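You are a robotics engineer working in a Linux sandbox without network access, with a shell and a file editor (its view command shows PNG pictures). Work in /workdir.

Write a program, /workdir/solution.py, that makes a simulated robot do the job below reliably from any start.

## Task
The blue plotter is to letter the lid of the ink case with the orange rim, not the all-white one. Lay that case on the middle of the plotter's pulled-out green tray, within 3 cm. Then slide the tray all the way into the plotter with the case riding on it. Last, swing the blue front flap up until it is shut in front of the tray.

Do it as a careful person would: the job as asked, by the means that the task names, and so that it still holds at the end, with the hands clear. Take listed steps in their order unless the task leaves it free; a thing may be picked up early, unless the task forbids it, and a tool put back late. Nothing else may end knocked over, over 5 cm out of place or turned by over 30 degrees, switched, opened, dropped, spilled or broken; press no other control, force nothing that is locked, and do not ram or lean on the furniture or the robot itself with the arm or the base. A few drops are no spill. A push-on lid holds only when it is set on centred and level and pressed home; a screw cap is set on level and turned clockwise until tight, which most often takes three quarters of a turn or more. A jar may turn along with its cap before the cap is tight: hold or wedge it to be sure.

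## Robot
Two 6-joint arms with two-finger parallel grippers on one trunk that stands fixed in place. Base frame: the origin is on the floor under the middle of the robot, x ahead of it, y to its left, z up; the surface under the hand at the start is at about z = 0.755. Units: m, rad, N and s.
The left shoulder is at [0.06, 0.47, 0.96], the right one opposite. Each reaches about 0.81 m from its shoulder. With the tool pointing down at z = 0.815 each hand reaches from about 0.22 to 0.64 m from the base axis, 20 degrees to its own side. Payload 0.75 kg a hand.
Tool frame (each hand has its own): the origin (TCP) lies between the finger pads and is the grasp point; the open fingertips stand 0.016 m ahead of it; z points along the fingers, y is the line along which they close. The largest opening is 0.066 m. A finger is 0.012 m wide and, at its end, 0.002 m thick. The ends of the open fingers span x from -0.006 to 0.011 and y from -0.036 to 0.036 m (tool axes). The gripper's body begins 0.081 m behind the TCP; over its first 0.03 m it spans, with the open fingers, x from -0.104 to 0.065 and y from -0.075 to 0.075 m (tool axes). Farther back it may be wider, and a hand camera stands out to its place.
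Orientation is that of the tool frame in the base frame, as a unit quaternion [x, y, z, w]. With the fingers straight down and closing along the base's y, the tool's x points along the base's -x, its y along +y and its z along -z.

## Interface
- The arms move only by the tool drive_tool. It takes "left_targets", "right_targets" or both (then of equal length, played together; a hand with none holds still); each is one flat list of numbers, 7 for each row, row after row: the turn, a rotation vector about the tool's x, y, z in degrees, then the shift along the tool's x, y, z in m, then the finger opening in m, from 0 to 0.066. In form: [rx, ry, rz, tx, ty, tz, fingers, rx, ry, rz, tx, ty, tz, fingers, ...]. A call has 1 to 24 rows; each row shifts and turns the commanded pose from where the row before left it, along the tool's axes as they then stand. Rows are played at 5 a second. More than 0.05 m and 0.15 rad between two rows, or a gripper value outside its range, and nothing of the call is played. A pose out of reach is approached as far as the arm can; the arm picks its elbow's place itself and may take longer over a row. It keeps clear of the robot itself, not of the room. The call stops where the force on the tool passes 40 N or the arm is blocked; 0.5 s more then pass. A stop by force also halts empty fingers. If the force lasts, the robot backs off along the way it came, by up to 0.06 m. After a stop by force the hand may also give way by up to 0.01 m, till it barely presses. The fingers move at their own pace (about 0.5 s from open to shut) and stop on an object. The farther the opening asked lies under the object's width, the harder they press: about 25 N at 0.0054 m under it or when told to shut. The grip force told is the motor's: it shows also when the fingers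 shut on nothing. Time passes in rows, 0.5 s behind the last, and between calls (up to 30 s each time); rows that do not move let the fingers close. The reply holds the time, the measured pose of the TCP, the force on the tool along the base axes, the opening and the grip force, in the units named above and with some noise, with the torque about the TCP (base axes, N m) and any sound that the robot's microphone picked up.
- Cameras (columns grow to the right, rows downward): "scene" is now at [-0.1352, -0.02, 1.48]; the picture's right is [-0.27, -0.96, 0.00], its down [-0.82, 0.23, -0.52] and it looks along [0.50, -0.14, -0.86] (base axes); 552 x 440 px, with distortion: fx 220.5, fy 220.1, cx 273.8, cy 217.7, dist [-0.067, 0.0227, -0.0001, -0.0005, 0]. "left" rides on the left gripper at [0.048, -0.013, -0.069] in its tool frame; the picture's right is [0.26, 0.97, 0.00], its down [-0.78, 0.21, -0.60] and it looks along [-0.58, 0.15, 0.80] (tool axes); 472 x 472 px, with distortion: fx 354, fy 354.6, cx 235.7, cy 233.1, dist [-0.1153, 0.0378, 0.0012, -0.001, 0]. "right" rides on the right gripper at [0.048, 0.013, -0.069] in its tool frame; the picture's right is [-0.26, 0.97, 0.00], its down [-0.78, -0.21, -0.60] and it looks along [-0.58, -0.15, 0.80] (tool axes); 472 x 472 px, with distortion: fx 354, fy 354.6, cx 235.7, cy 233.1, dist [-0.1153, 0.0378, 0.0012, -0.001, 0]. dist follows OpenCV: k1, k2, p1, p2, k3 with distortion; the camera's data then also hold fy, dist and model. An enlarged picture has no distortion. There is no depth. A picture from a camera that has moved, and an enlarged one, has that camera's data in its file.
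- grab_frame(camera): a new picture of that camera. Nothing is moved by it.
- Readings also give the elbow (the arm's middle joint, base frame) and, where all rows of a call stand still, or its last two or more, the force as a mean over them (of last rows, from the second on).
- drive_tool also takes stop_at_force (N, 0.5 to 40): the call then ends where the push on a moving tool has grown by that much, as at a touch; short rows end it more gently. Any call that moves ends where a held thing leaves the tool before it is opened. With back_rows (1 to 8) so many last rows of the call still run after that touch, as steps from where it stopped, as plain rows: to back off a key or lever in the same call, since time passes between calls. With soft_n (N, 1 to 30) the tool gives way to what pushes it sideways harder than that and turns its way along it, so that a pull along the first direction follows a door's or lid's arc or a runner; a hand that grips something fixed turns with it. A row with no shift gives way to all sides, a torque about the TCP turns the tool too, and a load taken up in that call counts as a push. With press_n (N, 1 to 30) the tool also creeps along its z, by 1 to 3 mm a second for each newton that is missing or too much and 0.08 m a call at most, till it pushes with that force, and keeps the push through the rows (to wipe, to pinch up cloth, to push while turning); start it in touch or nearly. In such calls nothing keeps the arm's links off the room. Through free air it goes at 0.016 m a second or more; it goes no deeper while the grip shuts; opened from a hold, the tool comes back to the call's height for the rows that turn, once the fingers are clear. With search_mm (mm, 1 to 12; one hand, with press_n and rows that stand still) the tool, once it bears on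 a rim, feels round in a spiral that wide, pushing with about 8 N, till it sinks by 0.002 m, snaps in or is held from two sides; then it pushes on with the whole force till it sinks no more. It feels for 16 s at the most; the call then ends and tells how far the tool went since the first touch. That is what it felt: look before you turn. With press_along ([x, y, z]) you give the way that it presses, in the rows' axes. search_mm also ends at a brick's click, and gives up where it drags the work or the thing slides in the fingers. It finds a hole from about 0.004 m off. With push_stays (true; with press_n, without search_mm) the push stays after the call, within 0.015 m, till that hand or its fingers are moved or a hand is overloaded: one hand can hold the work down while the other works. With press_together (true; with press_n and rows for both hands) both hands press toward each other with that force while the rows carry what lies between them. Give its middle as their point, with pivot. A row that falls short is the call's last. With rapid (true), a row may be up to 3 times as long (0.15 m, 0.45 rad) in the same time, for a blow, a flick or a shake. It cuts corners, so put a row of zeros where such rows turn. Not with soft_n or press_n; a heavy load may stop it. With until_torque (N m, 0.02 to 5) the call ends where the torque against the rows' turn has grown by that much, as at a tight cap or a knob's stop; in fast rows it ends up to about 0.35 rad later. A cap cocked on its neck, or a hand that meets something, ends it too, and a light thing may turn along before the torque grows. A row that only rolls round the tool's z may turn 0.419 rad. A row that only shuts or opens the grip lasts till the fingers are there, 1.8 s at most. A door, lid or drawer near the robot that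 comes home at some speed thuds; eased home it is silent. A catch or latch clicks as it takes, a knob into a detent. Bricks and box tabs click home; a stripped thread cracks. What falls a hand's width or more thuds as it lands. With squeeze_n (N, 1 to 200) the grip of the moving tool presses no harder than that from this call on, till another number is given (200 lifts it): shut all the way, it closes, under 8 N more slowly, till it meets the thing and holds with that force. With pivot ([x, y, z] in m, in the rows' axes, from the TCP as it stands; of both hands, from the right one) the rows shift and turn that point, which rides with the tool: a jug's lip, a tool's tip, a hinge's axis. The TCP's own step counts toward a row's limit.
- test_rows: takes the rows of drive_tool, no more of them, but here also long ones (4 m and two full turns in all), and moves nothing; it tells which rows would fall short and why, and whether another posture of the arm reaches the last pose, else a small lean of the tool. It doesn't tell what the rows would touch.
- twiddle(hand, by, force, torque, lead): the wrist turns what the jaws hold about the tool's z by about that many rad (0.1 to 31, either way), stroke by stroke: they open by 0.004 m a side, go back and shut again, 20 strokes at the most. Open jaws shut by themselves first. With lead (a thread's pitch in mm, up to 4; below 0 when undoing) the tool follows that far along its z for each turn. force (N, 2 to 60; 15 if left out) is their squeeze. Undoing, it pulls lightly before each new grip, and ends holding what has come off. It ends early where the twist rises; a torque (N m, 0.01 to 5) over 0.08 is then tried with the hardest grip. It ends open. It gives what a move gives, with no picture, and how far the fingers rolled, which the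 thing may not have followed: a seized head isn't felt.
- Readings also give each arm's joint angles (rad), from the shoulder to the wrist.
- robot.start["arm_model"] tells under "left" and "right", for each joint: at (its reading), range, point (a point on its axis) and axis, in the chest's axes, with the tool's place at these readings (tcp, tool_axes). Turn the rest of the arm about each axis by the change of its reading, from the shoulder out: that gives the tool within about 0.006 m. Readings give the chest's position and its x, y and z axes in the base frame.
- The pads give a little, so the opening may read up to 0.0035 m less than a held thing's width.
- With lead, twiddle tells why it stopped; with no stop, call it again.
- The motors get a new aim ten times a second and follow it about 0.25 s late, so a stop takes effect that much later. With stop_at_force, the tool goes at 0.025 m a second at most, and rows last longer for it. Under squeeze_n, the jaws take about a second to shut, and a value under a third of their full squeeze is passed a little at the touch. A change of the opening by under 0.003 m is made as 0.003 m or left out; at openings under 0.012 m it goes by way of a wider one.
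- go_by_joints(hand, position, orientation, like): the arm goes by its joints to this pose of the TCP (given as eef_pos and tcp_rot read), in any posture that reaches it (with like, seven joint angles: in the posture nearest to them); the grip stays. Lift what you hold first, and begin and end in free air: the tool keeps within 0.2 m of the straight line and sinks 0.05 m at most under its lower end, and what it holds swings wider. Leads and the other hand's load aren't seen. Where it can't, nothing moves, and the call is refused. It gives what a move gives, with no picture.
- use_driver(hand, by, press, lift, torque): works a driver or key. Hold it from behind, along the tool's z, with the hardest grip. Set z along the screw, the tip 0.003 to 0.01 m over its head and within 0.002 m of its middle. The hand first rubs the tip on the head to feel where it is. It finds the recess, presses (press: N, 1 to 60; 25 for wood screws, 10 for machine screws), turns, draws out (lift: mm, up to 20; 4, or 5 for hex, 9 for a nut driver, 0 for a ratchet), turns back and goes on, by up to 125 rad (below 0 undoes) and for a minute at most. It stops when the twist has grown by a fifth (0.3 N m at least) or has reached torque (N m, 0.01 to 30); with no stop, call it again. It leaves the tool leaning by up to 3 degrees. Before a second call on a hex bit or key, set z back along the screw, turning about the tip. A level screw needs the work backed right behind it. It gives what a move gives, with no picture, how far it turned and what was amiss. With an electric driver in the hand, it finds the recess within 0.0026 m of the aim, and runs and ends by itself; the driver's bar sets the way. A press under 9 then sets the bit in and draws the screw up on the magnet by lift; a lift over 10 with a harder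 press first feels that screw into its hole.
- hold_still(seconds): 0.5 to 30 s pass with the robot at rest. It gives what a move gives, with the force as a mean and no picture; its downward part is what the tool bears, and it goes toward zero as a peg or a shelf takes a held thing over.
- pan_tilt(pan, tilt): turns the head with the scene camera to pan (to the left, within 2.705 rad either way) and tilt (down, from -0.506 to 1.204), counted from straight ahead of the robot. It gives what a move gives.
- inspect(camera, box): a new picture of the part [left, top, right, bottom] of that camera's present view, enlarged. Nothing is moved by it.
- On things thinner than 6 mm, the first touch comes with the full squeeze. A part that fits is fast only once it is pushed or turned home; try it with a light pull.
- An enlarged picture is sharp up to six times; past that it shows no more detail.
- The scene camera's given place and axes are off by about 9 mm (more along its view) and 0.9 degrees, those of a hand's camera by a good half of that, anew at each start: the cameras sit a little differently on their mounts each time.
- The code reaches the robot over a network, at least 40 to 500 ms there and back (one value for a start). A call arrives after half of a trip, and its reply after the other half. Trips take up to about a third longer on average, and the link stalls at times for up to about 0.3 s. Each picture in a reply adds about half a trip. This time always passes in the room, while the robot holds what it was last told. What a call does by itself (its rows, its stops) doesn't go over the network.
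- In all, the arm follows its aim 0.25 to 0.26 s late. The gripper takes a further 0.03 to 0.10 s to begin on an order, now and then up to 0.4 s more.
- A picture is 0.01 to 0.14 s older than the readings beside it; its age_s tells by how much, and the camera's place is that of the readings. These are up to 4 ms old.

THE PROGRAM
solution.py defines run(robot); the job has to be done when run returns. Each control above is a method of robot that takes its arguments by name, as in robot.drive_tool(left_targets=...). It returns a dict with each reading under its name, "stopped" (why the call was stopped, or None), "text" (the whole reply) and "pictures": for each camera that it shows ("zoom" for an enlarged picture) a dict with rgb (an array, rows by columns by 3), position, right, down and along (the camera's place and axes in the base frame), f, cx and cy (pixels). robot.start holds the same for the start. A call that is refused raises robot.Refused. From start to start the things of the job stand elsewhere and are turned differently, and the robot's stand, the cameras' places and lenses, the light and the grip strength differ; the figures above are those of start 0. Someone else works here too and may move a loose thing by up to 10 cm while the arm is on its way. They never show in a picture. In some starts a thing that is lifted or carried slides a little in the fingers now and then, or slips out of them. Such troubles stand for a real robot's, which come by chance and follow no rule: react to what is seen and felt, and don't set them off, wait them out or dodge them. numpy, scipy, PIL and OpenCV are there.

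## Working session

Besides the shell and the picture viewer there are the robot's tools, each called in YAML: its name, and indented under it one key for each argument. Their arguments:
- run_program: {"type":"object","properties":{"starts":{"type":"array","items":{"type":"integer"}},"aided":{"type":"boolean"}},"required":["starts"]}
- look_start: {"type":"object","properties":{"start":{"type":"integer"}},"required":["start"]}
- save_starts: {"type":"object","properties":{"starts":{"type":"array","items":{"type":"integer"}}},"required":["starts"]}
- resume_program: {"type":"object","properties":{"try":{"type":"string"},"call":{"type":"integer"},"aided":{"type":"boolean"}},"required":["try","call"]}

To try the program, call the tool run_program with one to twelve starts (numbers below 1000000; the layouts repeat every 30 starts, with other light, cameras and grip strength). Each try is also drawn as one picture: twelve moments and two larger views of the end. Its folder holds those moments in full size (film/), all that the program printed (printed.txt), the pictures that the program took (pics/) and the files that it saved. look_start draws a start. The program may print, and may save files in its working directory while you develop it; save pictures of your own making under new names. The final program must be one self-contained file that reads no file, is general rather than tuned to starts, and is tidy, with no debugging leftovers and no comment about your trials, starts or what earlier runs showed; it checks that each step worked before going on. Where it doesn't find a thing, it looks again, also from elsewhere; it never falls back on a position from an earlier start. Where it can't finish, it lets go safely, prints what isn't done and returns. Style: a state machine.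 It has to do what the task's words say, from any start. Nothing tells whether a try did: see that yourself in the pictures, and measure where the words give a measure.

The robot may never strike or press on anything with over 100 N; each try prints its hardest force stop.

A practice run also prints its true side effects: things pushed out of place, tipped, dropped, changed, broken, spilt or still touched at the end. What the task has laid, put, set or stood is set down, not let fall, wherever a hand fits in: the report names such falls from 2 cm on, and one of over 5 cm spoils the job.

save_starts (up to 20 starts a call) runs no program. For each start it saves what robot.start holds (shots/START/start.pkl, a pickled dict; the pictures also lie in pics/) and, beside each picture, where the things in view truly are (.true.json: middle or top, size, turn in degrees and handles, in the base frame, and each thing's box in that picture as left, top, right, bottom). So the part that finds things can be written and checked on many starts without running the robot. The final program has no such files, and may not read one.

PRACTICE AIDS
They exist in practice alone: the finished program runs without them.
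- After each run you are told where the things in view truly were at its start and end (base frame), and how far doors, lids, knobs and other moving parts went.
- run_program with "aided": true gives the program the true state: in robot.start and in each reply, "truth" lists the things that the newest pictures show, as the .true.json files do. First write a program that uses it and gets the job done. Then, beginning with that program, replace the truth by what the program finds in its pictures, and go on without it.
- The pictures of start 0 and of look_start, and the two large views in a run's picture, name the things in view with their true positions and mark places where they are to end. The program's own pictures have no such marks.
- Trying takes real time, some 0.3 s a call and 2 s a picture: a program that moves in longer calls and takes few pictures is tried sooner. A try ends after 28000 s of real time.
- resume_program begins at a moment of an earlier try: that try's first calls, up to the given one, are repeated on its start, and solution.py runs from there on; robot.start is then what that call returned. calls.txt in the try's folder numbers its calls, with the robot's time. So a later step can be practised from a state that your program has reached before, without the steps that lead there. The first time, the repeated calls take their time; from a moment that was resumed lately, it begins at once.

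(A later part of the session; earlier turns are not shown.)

```bash
cd /workdir && ls && wc -l src/*.py && cat build.sh && cat src/a_head.py src/b_arm.py
```

```text
__pycache__
an1.py
an2.py
an3.py
an4.py
an5.py
an6.py
an7.py
build.sh
devlib.py
e1.py
e2.py
fcal.py
fing.py
kin.py
lg.sh
matfit.py
mont.py
mount.pkl
o1.txt
o2.txt
pics
prog.py
rims.pkl
runs
shots
slotpics.py
solution.py
src
src_v13
src_v14
start0
summ.py
summ.txt
summ2.py
t1.py
t10.py
t11.py
t12.py
t13.py
t14.py
t15.py
t16.py
t2.py
t3.py
t4.py
t5.py
t6.py
t7.py
t8.py
t9.py
util.py
v
  273 src/a_head.py
  263 src/b_arm.py
  345 src/c_vision.py
  259 src/d_plan.py
   66 src/dev.py
  505 src/e_job.py
   75 src/force.py
   83 src/trace.py
 1869 total
#!/bin/bash
cd /workdir
cat src/a_head.py src/c_vision.py src/b_arm.py $(ls src/d_plan.py src/e_job.py 2>/dev/null) > prog.py
if [ -n "$1" ]; then cat prog.py src/$1.py > solution.py; else cp prog.py solution.py; fi
python3 -m py_compile solution.py
"""Lay the orange-rimmed ink case on the plotter's tray, slide the tray in, shut the flap.

Places are kept in the plotter's frame: its origin lies on the floor under the middle of the
pulled-out tray, x points into the plotter, y to the left of it and z up. Poses are 4 x 4
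matrices, and most helpers also take stacks of them. A case's frame lies in the middle of its lid,
with x along its length.
"""
import enum
import itertools
from collections import Counter, namedtuple

import cv2
import numpy as np
from scipy.ndimage import map_coordinates
from scipy.optimize import least_squares, minimize
from scipy.spatial.transform import Rotation

DEG = np.pi / 180
INWARD, DOWN = np.array([1.0, 0.0, 0.0]), np.array([0.0, 0.0, -1.0])

# The plotter and the ink cases (m).
TABLE_Z = 0.755
TABLE_FRONT, TABLE_RIGHT, TABLE_LEFT = -0.24, -0.29, 0.76
TRAY_Z, TRAY_THICK = 0.787, 0.006
TRAY_HALF = np.array([0.0712, 0.120])
TRAY_TRAVEL = 0.135
HANDLE_X, HANDLE_Z, HANDLE_THICK, HANDLE_TOP = -0.076, 0.795, 0.010, 0.804
HINGE_X, HINGE_Z = 0.048, 0.771
FLAP_LENGTH, FLAP_HALF_WIDTH = 0.088, 0.197
FLAP_Z, UNDER_FLAP_Z = 0.777, 0.766
CASE_SIZE = np.array([0.078, 0.052, 0.019])
LABEL_SIZE = np.array([0.0654, 0.041])
LID_THICK = 0.01

# The arms. The joint that never moves is left out of all joint vectors.
HANDS = ("left", "right")
SIDE = {"left": 1, "right": -1}
UPPER_ARM, UPPER_BEND, FOREARM, HAND_LENGTH = np.hypot(0.3, 0.06), np.arctan2(0.06, 0.3), 0.3, 0.2
JOINT_LOW = np.array([-3.054, -1.815, 0.035, -3.054, -1.832, -3.054])
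JOINT_HIGH = np.array([3.054, 1.221, 3.106, 3.054, 2.199, 3.054])
OPEN = 0.066
LOWER_TIP = np.array([0.009, 0.0, 0.015])
UPPER_TIP = np.array([-0.0015, 0.0, 0.015])
PINCH = np.array([0.003, 0.0, 0.007])


class Setback(Exception):
    """A step did not work; the state machine decides what to try next."""


# ---------------------------------------------------------------- poses

def shift(x, y, z):
    x, y, z = np.broadcast_arrays(x, y, z)
    out = np.tile(np.eye(4), x.shape + (1, 1))
    out[..., :3, 3] = np.stack([x, y, z], -1)
    return out


def turn(axis, angle):
    i, j = {"x": (1, 2), "y": (2, 0), "z": (0, 1)}[axis]
    out = np.tile(np.eye(4), np.shape(angle) + (1, 1))
    out[..., i, i] = out[..., j, j] = np.cos(angle)
    out[..., j, i] = np.sin(angle)
    out[..., i, j] = -np.sin(angle)
    return out


def make_pose(position, rotation):
    out = shift(*position)
    out[:3, :3] = rotation
    return out


def twist(vector):
    """The pose that shifts by vector[:3] and turns by the rotation vector vector[3:]."""
    return make_pose(vector[:3], Rotation.from_rotvec(vector[3:]).as_matrix())


def step_between(start, end):
    """The shift and rotation vector that lead from start to end, in start's axes."""
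    change = inverse(start) @ end
    return np.r_[place(change), Rotation.from_matrix(change[:3, :3]).as_rotvec()]


def inverse(pose):
    return np.linalg.inv(pose)


def place(pose):
    return pose[..., :3, 3]


def heading(pose):
    return np.arctan2(pose[..., 1, 0], pose[..., 0, 0])


def slope(pose):
    """The angle between the pose's z and the vertical."""
    return np.arccos(np.clip(pose[..., 2, 2], -1, 1))


def levelled(pose, height):
    return shift(pose[0, 3], pose[1, 3], height) @ turn("z", heading(pose))


def transform(pose, points):
    return np.asarray(points) @ np.swapaxes(pose[..., :3, :3], -1, -2) + place(pose)[..., None, :]


def leaning(bearing, tilt):
    """The tool's turn with the fingers tilted from straight down toward the bearing."""
    return turn("z", bearing) @ turn("y", np.pi - tilt)


def straight_line(start, end, count):
    """count poses from just after start up to end."""
    step = step_between(start, end)
    return np.array([start @ twist(step * k / count) for k in range(1, count + 1)])


def combinations(*choices):
    """Every combination of the choices, as one array for each of them."""
    return np.array(list(itertools.product(*choices)), float).T


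def wrap(angle):
    return (angle + np.pi) % (2 * np.pi) - np.pi


# ---------------------------------------------------------------- kinematics

def shoulder(hand):
    return np.array([0.06, 0.47 * SIDE[hand], 0.96])


def link_poses(hand, joints):
    """The elbow's, the wrist's and the tool's pose in the base frame."""
    waist, lift, bend, roll, pitch, spin = np.moveaxis(joints, -1, 0)
    sign = -SIDE[hand]
    elbow = (shift(*shoulder(hand)) @ turn("z", sign * waist) @ turn("y", lift + UPPER_BEND)
             @ shift(0, 0, UPPER_ARM))
    wrist = elbow @ turn("y", bend - UPPER_BEND) @ shift(0, 0, FOREARM)
    tool = (wrist @ turn("z", sign * roll) @ turn("y", pitch) @ turn("z", sign * spin)
            @ shift(0, 0, HAND_LENGTH))
    return elbow, wrist, tool


def solve_joints(hand, tool):
    """Joints with the elbow up and the wrist bent forward; a pose too far gives a straight arm."""
    reach = place(tool) - HAND_LENGTH * tool[..., :3, 2] - shoulder(hand)
    cosine = ((reach ** 2).sum(-1) - UPPER_ARM ** 2 - FOREARM ** 2) / (2 * UPPER_ARM * FOREARM)
    bend = np.arccos(np.clip(cosine, -1, 1))
    waist = np.arctan2(reach[..., 1], reach[..., 0])
    lift = (np.arctan2(np.hypot(reach[..., 0], reach[..., 1]), reach[..., 2])
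            - np.arctan2(FOREARM * np.sin(bend), UPPER_ARM + FOREARM * np.cos(bend)))
    rest = turn("y", -lift - bend) @ turn("z", -waist) @ tool
    roll = np.arctan2(rest[..., 1, 2], rest[..., 0, 2])
    spin = np.arctan2(rest[..., 2, 1], -rest[..., 2, 0])
    sign = -SIDE[hand]
    return np.stack([sign * waist, lift - UPPER_BEND, bend + UPPER_BEND,
                     sign * roll, slope(rest), sign * spin], -1)


def posture_margins(joints):
    """Room to the joints' ends, a straight arm and a straight wrist: 0 is none, 1 is ample."""
    to_ends = np.minimum(joints - JOINT_LOW, JOINT_HIGH - joints).min(-1)
    return np.stack([(to_ends - 0.05) / 0.25,
                     (joints[..., 2] - UPPER_BEND - 0.25) / 0.35,
                     (joints[..., 4] - 0.22) / 0.3], -1)


def arm_spheres(hand, joints):
    """Centres (base frame) and radii of spheres that cover the arm from shoulder to gripper."""
    elbow, wrist, tool = link_poses(hand, joints)
    upper = transform(elbow, [[0, 0, -d] for d in (0.24, 0.18, 0.12, 0.06, 0.0)])
    fore = transform(wrist, [[0, 0, -d] for d in (0.24, 0.18, 0.12, 0.06, 0.0)])
    hand_part = transform(tool, [[0, 0, -0.16], [0, 0, -0.12]])
    radii = np.array([0.03, 0.03, 0.035, 0.06, 0.055, 0.045, 0.04, 0.04, 0.04, 0.045, 0.045, 0.04])
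    return np.concatenate([upper, fore, hand_part], -2), radii


def gripper_spheres(opening):
    """Centres (tool frame) and radii for the gripper; the radii allow for errors of the pose."""
    rows = [(x, y, -0.081, 0.008) for x in (-0.03, 0.03) for y in (-0.075, -0.04, 0, 0.04, 0.075)]
    rows += [(x, y, z, 0.008) for y in (-0.024, 0, 0.024)
             for x, z in ((0.065, -0.078), (0.065, -0.105), (-0.06, -0.085), (-0.104, -0.095),
                          (-0.115, -0.125))]
    for side in (-1, 1):
        for z, thick, xs in ((0.0, 0.009, (-0.006, 0.011)), (-0.02, 0.018, (-0.012, 0.016)),
                             (-0.05, 0.032, (-0.022, 0.022))):
            rows += [(x, side * (opening / 2 + thick), z, 0.0) for x in xs]
    rows = np.array(rows)
    return rows[:, :3], rows[:, 3]


def fingertips(opening):
    return np.array([tip + [0, side * (opening / 2 + 0.002), 0]
                     for tip in (LOWER_TIP, UPPER_TIP) for side in (-1, 1)])


# ---------------------------------------------------------------- the surroundings

def box_distance(points, low, high):
    outside = np.maximum(np.subtract(low, points), np.subtract(points, high))
    return np.linalg.norm(np.maximum(outside, 0), axis=-1) + np.minimum(outside.max(-1), 0)


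class Room:
    """Where the plotter stands, and what the arms have to keep off."""

    # The wall, and the credenza's back part on either side of the plotter, where things stand.
    KEEP_OUT = (((0.29, -2.0, 0.0), (2.0, 2.0, 3.0)),
                ((0.08, 0.26, 0.0), (0.3, 0.9, 0.96)),
                ((0.04, 0.50, 0.0), (0.3, 0.9, 1.10)),
                ((0.16, -0.8, 0.0), (0.3, -0.27, 3.0)))
    PULLED_OUT = (((HINGE_X - FLAP_LENGTH, -FLAP_HALF_WIDTH, 0), (0.05, FLAP_HALF_WIDTH, FLAP_Z)),
                  ((*-TRAY_HALF, 0), (*TRAY_HALF, TRAY_Z)),
                  ((HANDLE_X - 0.004, -0.033, 0), (HANDLE_X + 0.012, 0.033, HANDLE_TOP)))
    PLATFORM = ((-0.26, -0.6, 0.0), (0.17, 0.6, 0.835))

    def __init__(self, plotter):
        self.plotter = plotter
        self.tray_out = True
        self.white_case = None

    def plotter_distance(self, points):
        body = box_distance(points, (0.05, -0.26, 0.0), (0.23, 0.26, 0.923))
        bevel = (points[..., 2] - 0.867 - (points[..., 0] - 0.05)) / np.sqrt(2)
        slot = box_distance(points, (-1.0, -0.19, 0.0), (0.12, 0.19, 0.865))
        return np.max([body, bevel, -slot], 0)

    def low_things(self):
        """Boxes, each with its frame, for the open flap, the tray, its handle and the white case."""
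        boxes = [(np.eye(4), *box) for box in self.PULLED_OUT] if self.tray_out else []
        if self.white_case is not None:
            half_x, half_y = CASE_SIZE[:2] / 2 + 0.005
            boxes.append((levelled(self.white_case, 0), (-half_x, -half_y, 0),
                          (half_x, half_y, TABLE_Z + CASE_SIZE[2])))
        return boxes

    def things_distance(self, points):
        """The distance to what stands on or by the credenza."""
        distances = [self.plotter_distance(points)] + [box_distance(points, *box) for box in self.KEEP_OUT]
        distances += [box_distance(transform(inverse(frame), points), low, high)
                      for frame, low, high in self.low_things()]
        return np.min(distances, 0)

    def robot_distance(self, points, hand):
        """The distance of points (base frame) to the robot's platform and the arm's foot."""
        foot = np.maximum(np.linalg.norm(points[..., :2] - shoulder(hand)[:2], axis=-1) - 0.085,
                          points[..., 2] - 0.98)
        return np.minimum(box_distance(points, *self.PLATFORM), foot)

    def clearance(self, hand, joints, tool, opening):
        """The least gap between the arm with its gripper (fingertips apart) and anything fixed."""
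        links, link_radii = arm_spheres(hand, joints)
        grip, grip_radii = gripper_spheres(opening)
        points = np.concatenate([transform(inverse(self.plotter), links), transform(tool, grip)], -2)
        radii = np.r_[link_radii, grip_radii]
        gaps = self.things_distance(points) - radii
        solid = radii > 0
        gaps[..., solid] = np.minimum(gaps[..., solid], points[..., solid, 2] - TABLE_Z - radii[solid])
        free_end = transform(self.plotter, points[..., 3:, :])
        return np.minimum(gaps.min(-1), (self.robot_distance(free_end, hand) - radii[3:]).min(-1))

    def top_under(self, points, reach):
        """The height of the highest low thing within reach of each point, seen from above."""
        top = np.full(points.shape[:-1], TABLE_Z)
        for frame, low, high in self.low_things():
            near = box_distance(transform(inverse(frame), points)[..., :2], low[:2], high[:2]) < reach
            top = np.where(near, np.maximum(top, high[2]), top)
        return top


# ---------------------------------------------------------------- one arm

class Arm:
    """Moves one arm. It allows for the joints' friction and for the error of its readings."""

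    def __init__(self, robot, hand, room):
        self.robot, self.hand, self.room = robot, hand, room
        self.other = None
        self.surveyed = self.clicked = False
        self.take_readings(robot.start)
        self.command, self.command_joints = self.reading, self.joints
        self.grip = OPEN
        self.finger_views = [View(robot.start["pictures"][hand])]
        self.mount = inverse(self.reading) @ self.finger_views[0].pose
        self.mount_error = np.zeros(3)
        self.place_error = np.zeros(3)
        self.turn_error = np.eye(4)
        # How far each joint trails its command when it rises and when it falls.
        self.trail = {1: np.array([0.004, 0.010, 0.008, 0.006, 0.006, 0.005]),
                      -1: np.array([-0.004, -0.028, -0.004, -0.006, -0.008, -0.005])}

    def take_readings(self, reply):
        rotation = Rotation.from_quat(reply[self.hand + "_tcp_rot"]).as_matrix()
        self.reading = make_pose(reply[self.hand + "_eef_pos"], rotation)
        self.joints = np.delete(reply[self.hand + "_joint angles"], 2)
        self.opening = reply[self.hand + "_opening"]
        self.force = np.array(reply[self.hand + "_contact_force"])

    # Readings and true poses.

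    def true_pose(self, reading):
        return shift(*self.place_error) @ inverse(self.room.plotter) @ reading @ self.turn_error

    @property
    def tool(self):
        return self.true_pose(self.reading)

    @property
    def tip(self):
        return transform(self.tool, [UPPER_TIP])[0]

    @property
    def shoulder(self):
        return transform(inverse(self.room.plotter), [shoulder(self.hand)])[0]

    def correct(self, tool):
        """Takes tool as the true pose that goes with the present reading."""
        read = inverse(self.room.plotter) @ self.reading
        self.place_error = place(tool) - place(read)
        self.turn_error = make_pose((0, 0, 0), read[:3, :3].T @ tool[:3, :3])

    def joints_for(self, tool):
        reading = self.room.plotter @ shift(*-self.place_error) @ tool @ inverse(self.turn_error)
        return solve_joints(self.hand, reading)

    def tool_at(self, joints):
        return self.true_pose(link_poses(self.hand, joints)[2])

    def outline(self, joints=None):
        """A few spheres (base frame) that cover the whole arm."""
        joints = self.joints if joints is None else joints
        centres, radii = arm_spheres(self.hand, joints)
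        gripper = transform(link_poses(self.hand, joints)[2],
                            [[0, 0.04, -0.07], [0, -0.04, -0.07], [-0.075, 0, -0.11], [0, 0, -0.025]])
        return np.concatenate([centres, gripper], -2), np.r_[radii, 0.05, 0.05, 0.045, 0.05]

    # Planning.

    def strain(self, tool, opening=OPEN):
        """What each pose costs: 0 if it is easy, more near a limit, infinite if it can't be taken."""
        joints = self.joints_for(tool)
        margins = posture_margins(joints)
        gap = np.full(margins.shape[:-1], -1.0)
        usable = margins.min(-1) > 0
        if usable.any():
            gap[usable] = self.room.clearance(self.hand, joints[usable], tool[usable], opening)
        margins = np.concatenate([margins, gap[..., None] / 0.02], -1)
        cost = (np.maximum(1 - margins, 0) ** 2).sum(-1)
        return np.where(margins.min(-1) > 0, cost, np.inf)

    def path_strain(self, tools, opening=OPEN):
        """The cost of the worst pose on each path; infinite if the joints would jump on it."""
        jump = np.abs(np.diff(self.joints_for(tools), axis=-2)).max((-1, -2))
        return np.where(jump < 1.0, self.strain(tools, opening).max(-1), np.inf)

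    def route(self, goal):
        """Joints on a way to the goal joints that is clear, over raised points if need be."""
        def raised(joints, height):
            reading = link_poses(self.hand, joints)[2]
            back = self.room.plotter[:3, 0] * -0.25 * height
            lifted = solve_joints(self.hand, shift(back[0], back[1], height) @ reading)
            too_straight = max(np.clip(joints[2], UPPER_BEND + 0.3, UPPER_BEND + 0.7) - lifted[2], 0)
            lifted[1:3] += too_straight * np.array([-0.5, 1])
            if np.abs(lifted - joints).max() > 1.2 or lifted[4] < 0.2:
                lifted[3:] = joints[3:]
            return lifted

        def gaps(joints):
            tool = self.tool_at(joints)
            tips = transform(tool, fingertips(self.grip))
            tip_gap = np.minimum(self.room.things_distance(tips), tips[..., 2] - TABLE_Z - 0.025)
            (own, own_radii), (other, other_radii) = self.outline(joints), self.other.outline()
            apart = np.linalg.norm(own[:, :, None] - other, axis=-1) - own_radii[:, None] - other_radii
            return np.min([self.room.clearance(self.hand, joints, tool, self.grip), tip_gap.min(-1),
                           apart.min((1, 2)) - 0.02], 0)

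        start_gap, goal_gap = gaps(np.array([self.joints, goal]))
        best_gap, best = -np.inf, None
        for heights in sorted(itertools.product((0, 0.05, 0.12, 0.22), repeat=2), key=sum):
            corners = [self.joints, raised(self.joints, heights[0]) if heights[0] else self.joints,
                       raised(goal, heights[1]) if heights[1] else goal, goal]
            path = np.concatenate([self.joint_line(a, b) for a, b in zip(corners, corners[1:])
                                   if a is not b])
            points = place(self.tool_at(path))
            from_start = np.linalg.norm(points - place(self.tool), axis=-1)
            to_goal = np.linalg.norm(points - points[-1], axis=-1)
            wanted = np.minimum(np.minimum(start_gap + 0.15 * from_start, goal_gap + 0.15 * to_goal),
                                0.03) - 0.004
            spare = (gaps(path) - wanted).min()
            if spare >= 0:
                return path
            if spare > best_gap:
                best_gap, best = spare, path
        if best_gap < -0.02:
            raise Setback("the %s arm has no clear way" % self.hand)
        return best

    def joint_line(self, start, end):
        fine = np.linspace(start, end, 13)
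        travel = np.linalg.norm(np.diff(place(link_poses(self.hand, fine)[2]), axis=0), axis=1).sum()
        count = int(np.ceil(max(travel / 0.028, np.abs(end - start).max() / 0.11, 1)))
        return np.linspace(start, end, count + 1)[1:]

    # Moving.

    def play(self, commands, **options):
        """Plays the commanded poses as rows. Returns why the arm was stopped, or None."""
        rows, poses, last = [], [], self.command
        for goal in commands:
            step = step_between(last, goal)
            count = int(np.ceil(max(np.linalg.norm(step[:3]) / 0.045, np.linalg.norm(step[3:]) / 0.14, 1)))
            for pose in straight_line(last, goal, count):
                step = step_between(last, pose)
                rows.append([*np.degrees(step[3:]), *step[:3], self.grip])
                poses.append(pose)
                last = pose
        for part in np.array_split(np.arange(len(rows)), -(-len(rows) // 24)):
            targets = [float(value) for index in part for value in rows[index]]
            reply = self.robot.drive_tool(**{self.hand + "_targets": targets}, **options)
            self.take_readings(reply)
            self.clicked |= any(line.startswith("heard") and "click" in line
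                                for line in reply["text"].splitlines())
            if reply["stopped"]:
                self.command, self.command_joints = self.reading, self.joints
                return reply["stopped"]
            self.command = poses[part[-1]]
        return None

    def follow(self, path, free=True, **options):
        """Goes through the joint vectors, leading each joint by as much as it will trail."""
        lead = self.command_joints - self.joints
        extreme, way, commands = self.joints.copy(), np.zeros(6), []
        for joints in path:
            moved = np.abs(joints - extreme) > 0.002
            way = np.where(moved, np.sign(joints - extreme), way)
            extreme = np.where(moved, joints, extreme)
            commands.append(joints + np.select([way > 0, way < 0], [self.trail[1], self.trail[-1]], lead))
        commands = np.clip(commands, JOINT_LOW + 0.01, JOINT_HIGH - 0.01)
        commands[:, 2] = np.maximum(commands[:, 2], UPPER_BEND + 0.12)
        stopped = self.play(link_poses(self.hand, commands)[2], **options)
        if stopped:
            return stopped
        self.command_joints = commands[-1]
        if free:
            seen = np.clip(self.command_joints - self.joints, -0.06, 0.06)
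            for sign, trail in self.trail.items():
                trail[way == sign] += 0.6 * (seen - trail)[way == sign]
        return None

    def go(self, path):
        """Follows a path through free air."""
        stopped = self.follow(path)
        if stopped:
            raise Setback("the %s arm was stopped: %s" % (self.hand, stopped))
        if np.linalg.norm(place(self.tool_at(path[-1]) - self.tool)) > 0.035:
            raise Setback("the %s arm fell short of its goal" % self.hand)

    def line_to(self, tool, step=0.015):
        change = step_between(self.tool, tool)
        count = int(np.ceil(max(np.linalg.norm(change[:3]) / step, np.linalg.norm(change[3:]) / 0.08, 1)))
        return self.checked(straight_line(self.tool, tool, count))

    def checked(self, tools):
        """The joints for a row of poses that begins at the present one."""
        path = self.joints_for(tools)
        if np.abs(np.diff(np.vstack([self.joints, path]), axis=0)).max() > 0.8:
            raise Setback("the %s arm can't follow that line" % self.hand)
        return path

    def travel(self, tool):
        self.go(self.route(self.joints_for(tool)))

    def fold(self):
        """Draws the hand up to the shoulder; this needs no knowledge of the room."""
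        waist = -SIDE[self.hand] * self.joints[0]
        reading = shift(*shoulder(self.hand)) @ turn("z", waist) @ shift(0.18, 0, 0.14) @ leaning(0, 0)
        self.go(self.joint_line(self.joints, solve_joints(self.hand, reading)))

    def move(self, tool, step=0.015):
        self.go(self.line_to(tool, step))

    def settle(self, tool, within=0.002):
        """Moves in a straight line and then trims the rest of the error away."""
        for _ in range(4):
            if np.linalg.norm(place(tool - self.tool)) <= within:
                return
            self.move(tool)

    def press(self, tool, way, firmness, reach):
        """Goes to the tool's pose and feels its way on in small steps, each adding a few newtons.

        It has met something at a click, at a force stop, or when the hand has stood for firmness
        steps or for 4 N of added push for each of them. Gives the command's lead over the hand by
        then, or None if nothing is within reach.
        """
        stopped = self.follow(self.line_to(tool, 0.006), free=False)
        beyond = standing = 0
        friction = max(-self.force @ way, 10)
        while not stopped and not self.clicked and standing < firmness:
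            if place(self.tool - tool) @ way > reach:
                return None
            before, beyond = self.tool, beyond + 0.003
            stopped = self.follow(self.joints_for(shift(*beyond * way) @ tool[None]), free=False)
            if place(self.tool - before) @ way > 0.0012:
                standing, friction = 0, max(friction, -self.force @ way)
            elif -self.force @ way > friction + 4 * firmness:
                break
            else:
                standing += 1
        return beyond - place(self.tool - tool) @ way

    def set_grip(self, opening):
        self.grip = opening
        self.play([self.command] * 3)

    # Looking.

    @property
    def camera(self):
        """The hand camera's true pose in the tool frame."""
        return shift(*self.mount_error) @ self.mount

    def look(self):
        """A picture from the hand, placed in the plotter's frame. Open fingers fix its mount."""
        view = View(self.robot.grab_frame(camera=self.hand)["pictures"][self.hand])
        self.reading = view.pose @ inverse(self.mount)
        if self.opening > OPEN - 0.001 and len(self.finger_views) < 5 and self.tool[2, 3] > 0.83:
            self.finger_views.append(view)
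            self.mount_error = locate_camera(self.finger_views, self.mount)
        view.pose = self.tool @ self.camera
        return view
```

```bash
cd /workdir && cat src/d_plan.py
```

```text
# ---------------------------------------------------------------- planning

# The tool's poses in the first two are given in the frame of the case. A stroke is the row of poses
# from the last look before the case is touched.
Transfer = namedtuple("Transfer", "cost arm lookout stroke hold goal")
Drag = namedtuple("Drag", "cost arm lookout stroke")
Stance = namedtuple("Stance", "arm push_leans flap_lean flap_y")

# From the grasp: where the hand looks from afar, where it looks from near, and the grasp itself.
APPROACH = np.array([shift(0.025, 0, -0.085), shift(0, 0, -0.03), np.eye(4)])
TILTS = np.arange(-5, 41, 7.5) * DEG
DRAG_OPENING = 0.024
# The hand's bearings and tilts for two kinds of look.
FROM_ABOVE = combinations(np.arange(-75, 76, 15), (-10, 0, 10, 20)) * DEG
INTO_SLOT = combinations(np.arange(-30, 31, 10), (42,)) * DEG


def resting_joints(arm, eye):
    """Joints that keep the arm off the work and out of the sight from the eye (base frame)."""
    room, hand = arm.room, arm.hand
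    bearing, radius, height = combinations(np.arange(-90, 136, 15) * DEG * SIDE[hand],
                                           (0.18, 0.3, 0.42), (1.0, 1.1))
    readings = (shift(*shoulder(hand)[:2], 0) @ turn("z", bearing) @ shift(radius, 0, height)
                @ leaning(0, 0))
    joints = solve_joints(hand, readings)
    tools = arm.true_pose(readings)
    known = ((box_distance(place(readings)[:, :2], *np.array(room.PLATFORM)[:, :2]) < 0.17)
             | (box_distance(place(tools)[:, :2], (TABLE_FRONT, TABLE_RIGHT), (0, TABLE_LEFT)) < 0.1))
    roomy = room.clearance(hand, joints, tools, OPEN) > 0.02

    tray = combinations((-0.07, 0, 0.05), (-0.12, -0.04, 0.04, 0.12), [TRAY_Z]).T
    table = combinations((-0.2, -0.1), (-0.2, 0.1, 0.17, 0.24, 0.31), [TABLE_Z]).T
    sights = transform(room.plotter, np.vstack([tray, table])) - eye
    sights /= np.linalg.norm(sights, axis=1)[:, None]
    centres, radii = arm.outline(joints)
    off_sight = np.linalg.norm(np.cross((centres - eye)[:, :, None], sights), axis=-1) - radii[:, None]
    hiding = np.clip(1 - off_sight.min(1) / 0.04, 0, 1).mean(1)
    to_other = np.linalg.norm(centres - shoulder(arm.other.hand), axis=-1).min(1)
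    cost = (6 * hiding + 2 * radius + 8 * np.maximum(0.85 - to_other, 0)
            + 0.1 * np.abs(joints - arm.joints)[:, 0])
    return joints[np.where(known & roomy, cost, np.inf).argmin()]


def viewpoints(arms, target, count, leans=FROM_ABOVE):
    """Up to count (arm, tool) pairs, each from another side, whose hand camera sees the target."""
    bearing, tilt = leans
    options = []
    for rank, arm in enumerate(arms):
        aim = transform(arm.camera, [[0, -0.035, 0.3]])[0]
        tools = shift(*target) @ leaning(bearing, tilt) @ shift(*-aim)
        costs = arm.strain(tools) + 0.2 * bearing ** 2 + 2 * tilt ** 2 + 0.8 * rank
        options += [option for option in zip(costs, bearing, tools, [arm] * len(tools))
                    if np.isfinite(option[0])]
    chosen = []
    for _, side, tool, arm in sorted(options, key=lambda option: option[0]):
        if all(abs(side - taken) > 25 * DEG for taken, _, _ in chosen):
            chosen.append((side, arm, tool))
    return [(arm, tool) for _, arm, tool in chosen[:count]]


def holding(yaw, tilt, roll=0.0):
    """The tool's pose in the frame of a case that it takes across its width.

    It grips a little short of the middle, so that its camera sees the whole label.
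    """
    hold = turn("z", yaw) @ shift(-0.009, 0, 0) @ turn("x", roll) @ leaning(0, tilt) @ shift(*-PINCH)
    lowest = transform(hold, fingertips(OPEN))[..., 2].min(-1)
    return shift(0, 0, 0.003 - CASE_SIZE[2] - lowest) @ hold


def approach_strain(arm, grasps):
    return arm.path_strain(grasps[..., None, :, :] @ APPROACH)


def carrying_path(room, start, goal, spin):
    """Poses of the case from above start to above goal: low, but clear of all on the way."""
    distance = np.linalg.norm(place(goal - start)[:2])
    shares = np.linspace(0, 1, int(max(distance / 0.015, abs(spin) / 0.07)) + 2)
    points = place(start) + shares[:, None] * place(goal - start)
    needed = room.top_under(points, 0.055) + 0.014 + CASE_SIZE[2]
    needed[0] = max(needed[0], start[2, 3])
    heights = (needed - 0.7 * distance * np.abs(shares - shares[:, None])).max(1)
    return shift(points[:, 0], points[:, 1], heights) @ turn("z", heading(start) + spin * shares)


def best_carry(arm, start, goal, in_hand):
    """The cost and the tool's poses of a carry, turning the case the better way round."""
    spin = wrap(heading(goal) - heading(start))
    paths = [carrying_path(arm.room, start, goal, angle) @ inverse(in_hand)
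             for angle in (spin, spin - np.copysign(2 * np.pi, spin)) if abs(angle) < 1.4 * np.pi]
    return min(((arm.path_strain(path, CASE_SIZE[1]), path) for path in paths), key=lambda way: way[0])


def best_transfer(arm, case, goals, goal_costs):
    """The easiest way for this arm to take the case to one of the goals; None if there is none."""
    flip, level, roll, skew = combinations((0, np.pi), range(len(TILTS)), np.arange(-12, 13, 4) * DEG,
                                           np.array([-8, 0, 8]) * DEG)
    level = level.astype(int)
    grasps = holding(flip + skew, TILTS[level], roll)
    taking = (approach_strain(arm, case @ grasps) + (roll / 0.14) ** 2 + 0.5 * (skew / 0.14) ** 2
              + (TILTS[level] - 0.3) ** 2)
    putting = approach_strain(arm, goals[:, None] @ holding(0, TILTS)) + goal_costs[:, None]
    spin = wrap(heading(goals)[:, None] - heading(case) - flip)
    costs = taking + putting[:, level] + 0.1 * np.abs(spin)
    best, tried = None, set()
    for index in np.argsort(costs, axis=None)[:2000]:
        i, j = np.unravel_index(index, costs.shape)
        if not np.isfinite(costs[i, j]) or len(tried) > 60 or (best and costs[i, j] >= best.cost):
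            break
        if (i, flip[j], level[j]) not in tried:
            tried.add((i, flip[j], level[j]))
            hold, goal = holding(flip[j], TILTS[level[j]]), goals[i] @ turn("z", -flip[j])
            lifted = case @ grasps[j] @ inverse(hold)
            cost = costs[i, j] + 0.3 * best_carry(arm, drawn_in(arm, lifted), goal, inverse(hold))[0]
            if np.isfinite(cost) and (best is None or cost < best.cost):
                best = Transfer(cost, arm, grasps[j] @ APPROACH[0], grasps[j] @ APPROACH[1:], hold, goal)
    return best


def drawn_in(arm, case):
    """The pose of a tilted case drawn toward the arm's shoulder, so that it can be held level."""
    toward = arm.shoulder - place(case)
    way = toward[:2] / np.linalg.norm(toward[:2])
    return shift(*way * HAND_LENGTH * np.sin(slope(case)), 0) @ levelled(case, case[2, 3])


def plan_transfer(arms, case):
    """How the case gets onto the tray: at once, or first to a place that the other arm reaches."""
    yaws = np.arange(0, 360, 15) * DEG
    x, yaw = combinations((0.0, -0.006), yaws)
    on_tray = shift(x, 0, TRAY_Z + CASE_SIZE[2]) @ turn("z", yaw)
    tray_costs = 30 * np.abs(x)
    plans = [best_transfer(arm, case, on_tray, tray_costs + 0.3 * rank) for rank, arm in enumerate(arms)]
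    if min([plan.cost for plan in plans if plan], default=np.inf) > 3:
        x, y, yaw = combinations((-0.185, -0.15), np.arange(-0.1, 0.26, 0.035), yaws)
        on_table = shift(x, y, TABLE_Z + CASE_SIZE[2]) @ turn("z", yaw)
        free = arms[0].room.top_under(place(on_table), 0.06) == TABLE_Z
        onward = np.inf
        for arm in arms:
            putting = approach_strain(arm, on_tray[:, None] @ holding(0, TILTS)).min(0)
            taking = approach_strain(arm, on_table[:, None] @ holding(0, TILTS))
            either_end = (taking + putting).min(1).reshape(-1, 2, len(yaws) // 2).min(1, keepdims=True)
            onward = np.minimum(onward, either_end.repeat(2, 1).ravel())
        usable = free & np.isfinite(onward)
        if usable.any():
            plans += [best_transfer(arm, case, on_table[usable], onward[usable] + 3) for arm in arms]
    return min(filter(None, plans), key=lambda plan: plan.cost, default=None)


def drag_moves(arms, case):
    """Good shifts of the case over the table, in its own frame, and what each of them costs.

    The best ones end where a hand can take the case; next come those that only bring it nearer.
    """
    way, length = combinations(np.arange(0, 360, 15) * DEG, np.arange(0.04, 0.161, 0.02))
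    moves = shift(length * np.cos(way), length * np.sin(way), 0)
    passing = case @ shift(*np.moveaxis(place(moves)[:, None] * np.linspace(0.3, 1, 5)[:, None], -1, 0))
    corners = transform(passing, box_corners(*CASE_SIZE[:2] / 2, [0.0]))
    free = ((arms[0].room.top_under(corners, 0.01) < case[2, 3] - CASE_SIZE[2] + 0.008)
            & (corners[..., 0] > TABLE_FRONT + 0.005) & (corners[..., 0] < 0.04)).all((1, 2))
    grasps = (case @ moves)[:, None] @ holding(*combinations((0, np.pi), TILTS[2:]))
    taking = np.min([approach_strain(arm, grasps).min(1) for arm in arms], 0)
    to_shoulder = min((arm.shoulder - place(case) for arm in arms), key=np.linalg.norm)
    gain = np.linalg.norm(to_shoulder) - np.linalg.norm(to_shoulder - place(case @ moves - case), axis=1)
    costs = np.minimum(2 * taking, np.where(gain > 0.025, 16 - 60 * gain, np.inf)) + 3 * length
    costs[~free] = np.inf
    best = np.concatenate([np.argsort(np.where(length == each, costs, np.inf))[:3]
                           for each in np.unique(length)])
    return moves[best], costs[best]


def plan_drag(arms, case):
    """How two fingertips on its lid draw the case over the table, when it is too far to take."""
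    moves, move_costs = drag_moves(arms, case)
    bearing, tilt, back = combinations(np.arange(0, 360, 15) * DEG, np.arange(4, 53, 8) * DEG,
                                       (0.01, 0.018, 0.028))
    touches = turn("z", bearing) @ shift(-back, 0, 0) @ leaning(0, tilt) @ shift(*-LOWER_TIP)
    tips = transform(touches, fingertips(DRAG_OPENING)[:2])[..., :2]
    on_lid = (np.abs(tips) < CASE_SIZE[:2] / 2 - 0.006).all((1, 2))
    touches, touch_costs = touches[on_lid], (tilt ** 2 + 40 * (back - 0.01))[on_lid]
    strokes = np.stack([np.stack([touches @ shift(0.01, 0, -0.04), shift(0, 0, 0.015) @ touches, touches,
                                  move @ touches, shift(0, 0, 0.03) @ move @ touches], 1)
                        for move in moves])
    lookouts = touches @ APPROACH[0]
    plans = []
    for arm in arms:
        costs = (arm.path_strain(case @ strokes, DRAG_OPENING) + arm.strain(case @ lookouts)
                 + move_costs[:, None] + touch_costs + 3.5)
        i, j = np.unravel_index(costs.argmin(), costs.shape)
        if np.isfinite(costs[i, j]):
            plans.append(Drag(costs[i, j], arm, lookouts[j], strokes[i, j]))
    return min(plans, key=lambda plan: plan.cost, default=None)


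def plan_next_move(arms, case):
    transfer = plan_transfer(arms, case)
    if transfer and transfer.cost < 3.5:
        return transfer
    return min(filter(None, (transfer, plan_drag(arms, case))), key=lambda plan: plan.cost, default=None)


def tip_at(lean, x, y, z):
    """The tool's pose with the leading corner of its shut fingertips at this place."""
    return shift(x, y, z) @ lean @ shift(*-UPPER_TIP)


def on_flap(lean, y, radius, rise):
    """The tool's pose with its tip at radius from the flap's hinge, by rise above the level."""
    return tip_at(lean, HINGE_X - radius * np.cos(rise), y, HINGE_Z + radius * np.sin(rise))


def plan_stance(arms):
    """The arm that pushes the tray and lifts the flap, and how it leans its hand for each."""
    bearings = np.arange(-50, 51, 5) * DEG
    stances = []
    room = arms[0].room
    room.tray_out = False
    for rank, arm in enumerate(arms):
        bearing, swing, tilt = combinations(bearings, np.array([-12, 0, 12]) * DEG,
                                            np.array([35, 42, 49, 54]) * DEG)
        shares = np.linspace(0, 1, 7)
        push_leans = leaning(bearing[:, None] + swing[:, None] * shares, tilt[:, None])
        stations = HANDLE_X - 0.03 + (TRAY_TRAVEL + 0.03) * shares
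        pushing = (arm.path_strain(tip_at(push_leans, stations, 0, HANDLE_Z), 0.0)
                   + bearing ** 2 + 4 * swing ** 2 + 2 * (tilt - 49 * DEG) ** 2)
        bearing, tilt, y = combinations(bearings, np.array([44, 49]) * DEG,
                                        (-0.14, -0.11, -0.08, 0.08, 0.11, 0.14))
        flap_leans = leaning(bearing, tilt)
        arc = on_flap(flap_leans[:, None], y[:, None], np.array([0.125, 0.08, 0.08, 0.075, 0.075]),
                      np.array([-3, -5, 30, 60, 93]) * DEG)
        lifting = (arm.path_strain(arc, 0.0) + 1.5 * bearing ** 2 + 40 * (tilt - 49 * DEG) ** 2
                   + np.abs(y))
        i, j = pushing.argmin(), lifting.argmin()
        stances.append((pushing[i] + lifting[j] + 0.5 * rank,
                        Stance(arm, push_leans[i, [0, -1]], flap_leans[j], y[j])))
    room.tray_out = True
    cost, stance = min(stances, key=lambda option: option[0])
    return stance if np.isfinite(cost) else None


def plan_pull(arm):
    """The tool's poses as its shut fingertips reach over the handle, and then draw the tray out.

    The hand has to go in flat, so it rises on the way until its fingers hook behind the handle.
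    """
    bearing, swing, tilt = combinations(np.arange(-50, 51, 5) * DEG, np.arange(-30, 31, 10) * DEG,
                                        np.array([15, 22, 30]) * DEG)[..., None]
    shares = np.linspace(0, 1, 16)
    leans = leaning(bearing + swing * shares, 58 * DEG + (tilt - 58 * DEG) * shares)
    stations = HANDLE_X + HANDLE_THICK + 0.008 + TRAY_TRAVEL * (1 - shares)
    pulls = shift(stations, 0, TRAY_Z + 0.005) @ leans @ shift(*-LOWER_TIP)
    entries = shift([-0.08, -0.03, 0], 0, HANDLE_TOP - TRAY_Z) @ pulls[:, :1]
    costs = (arm.path_strain(np.concatenate([entries, shift(0, 0, 0.01) @ pulls], 1), 0.0)
             + (2 * bearing ** 2 + swing ** 2 + 2 * tilt ** 2)[:, 0])
    if not np.isfinite(costs.min()):
        raise Setback("the hand can't reach behind the tray's handle")
    return entries[costs.argmin()], pulls[costs.argmin()]
```

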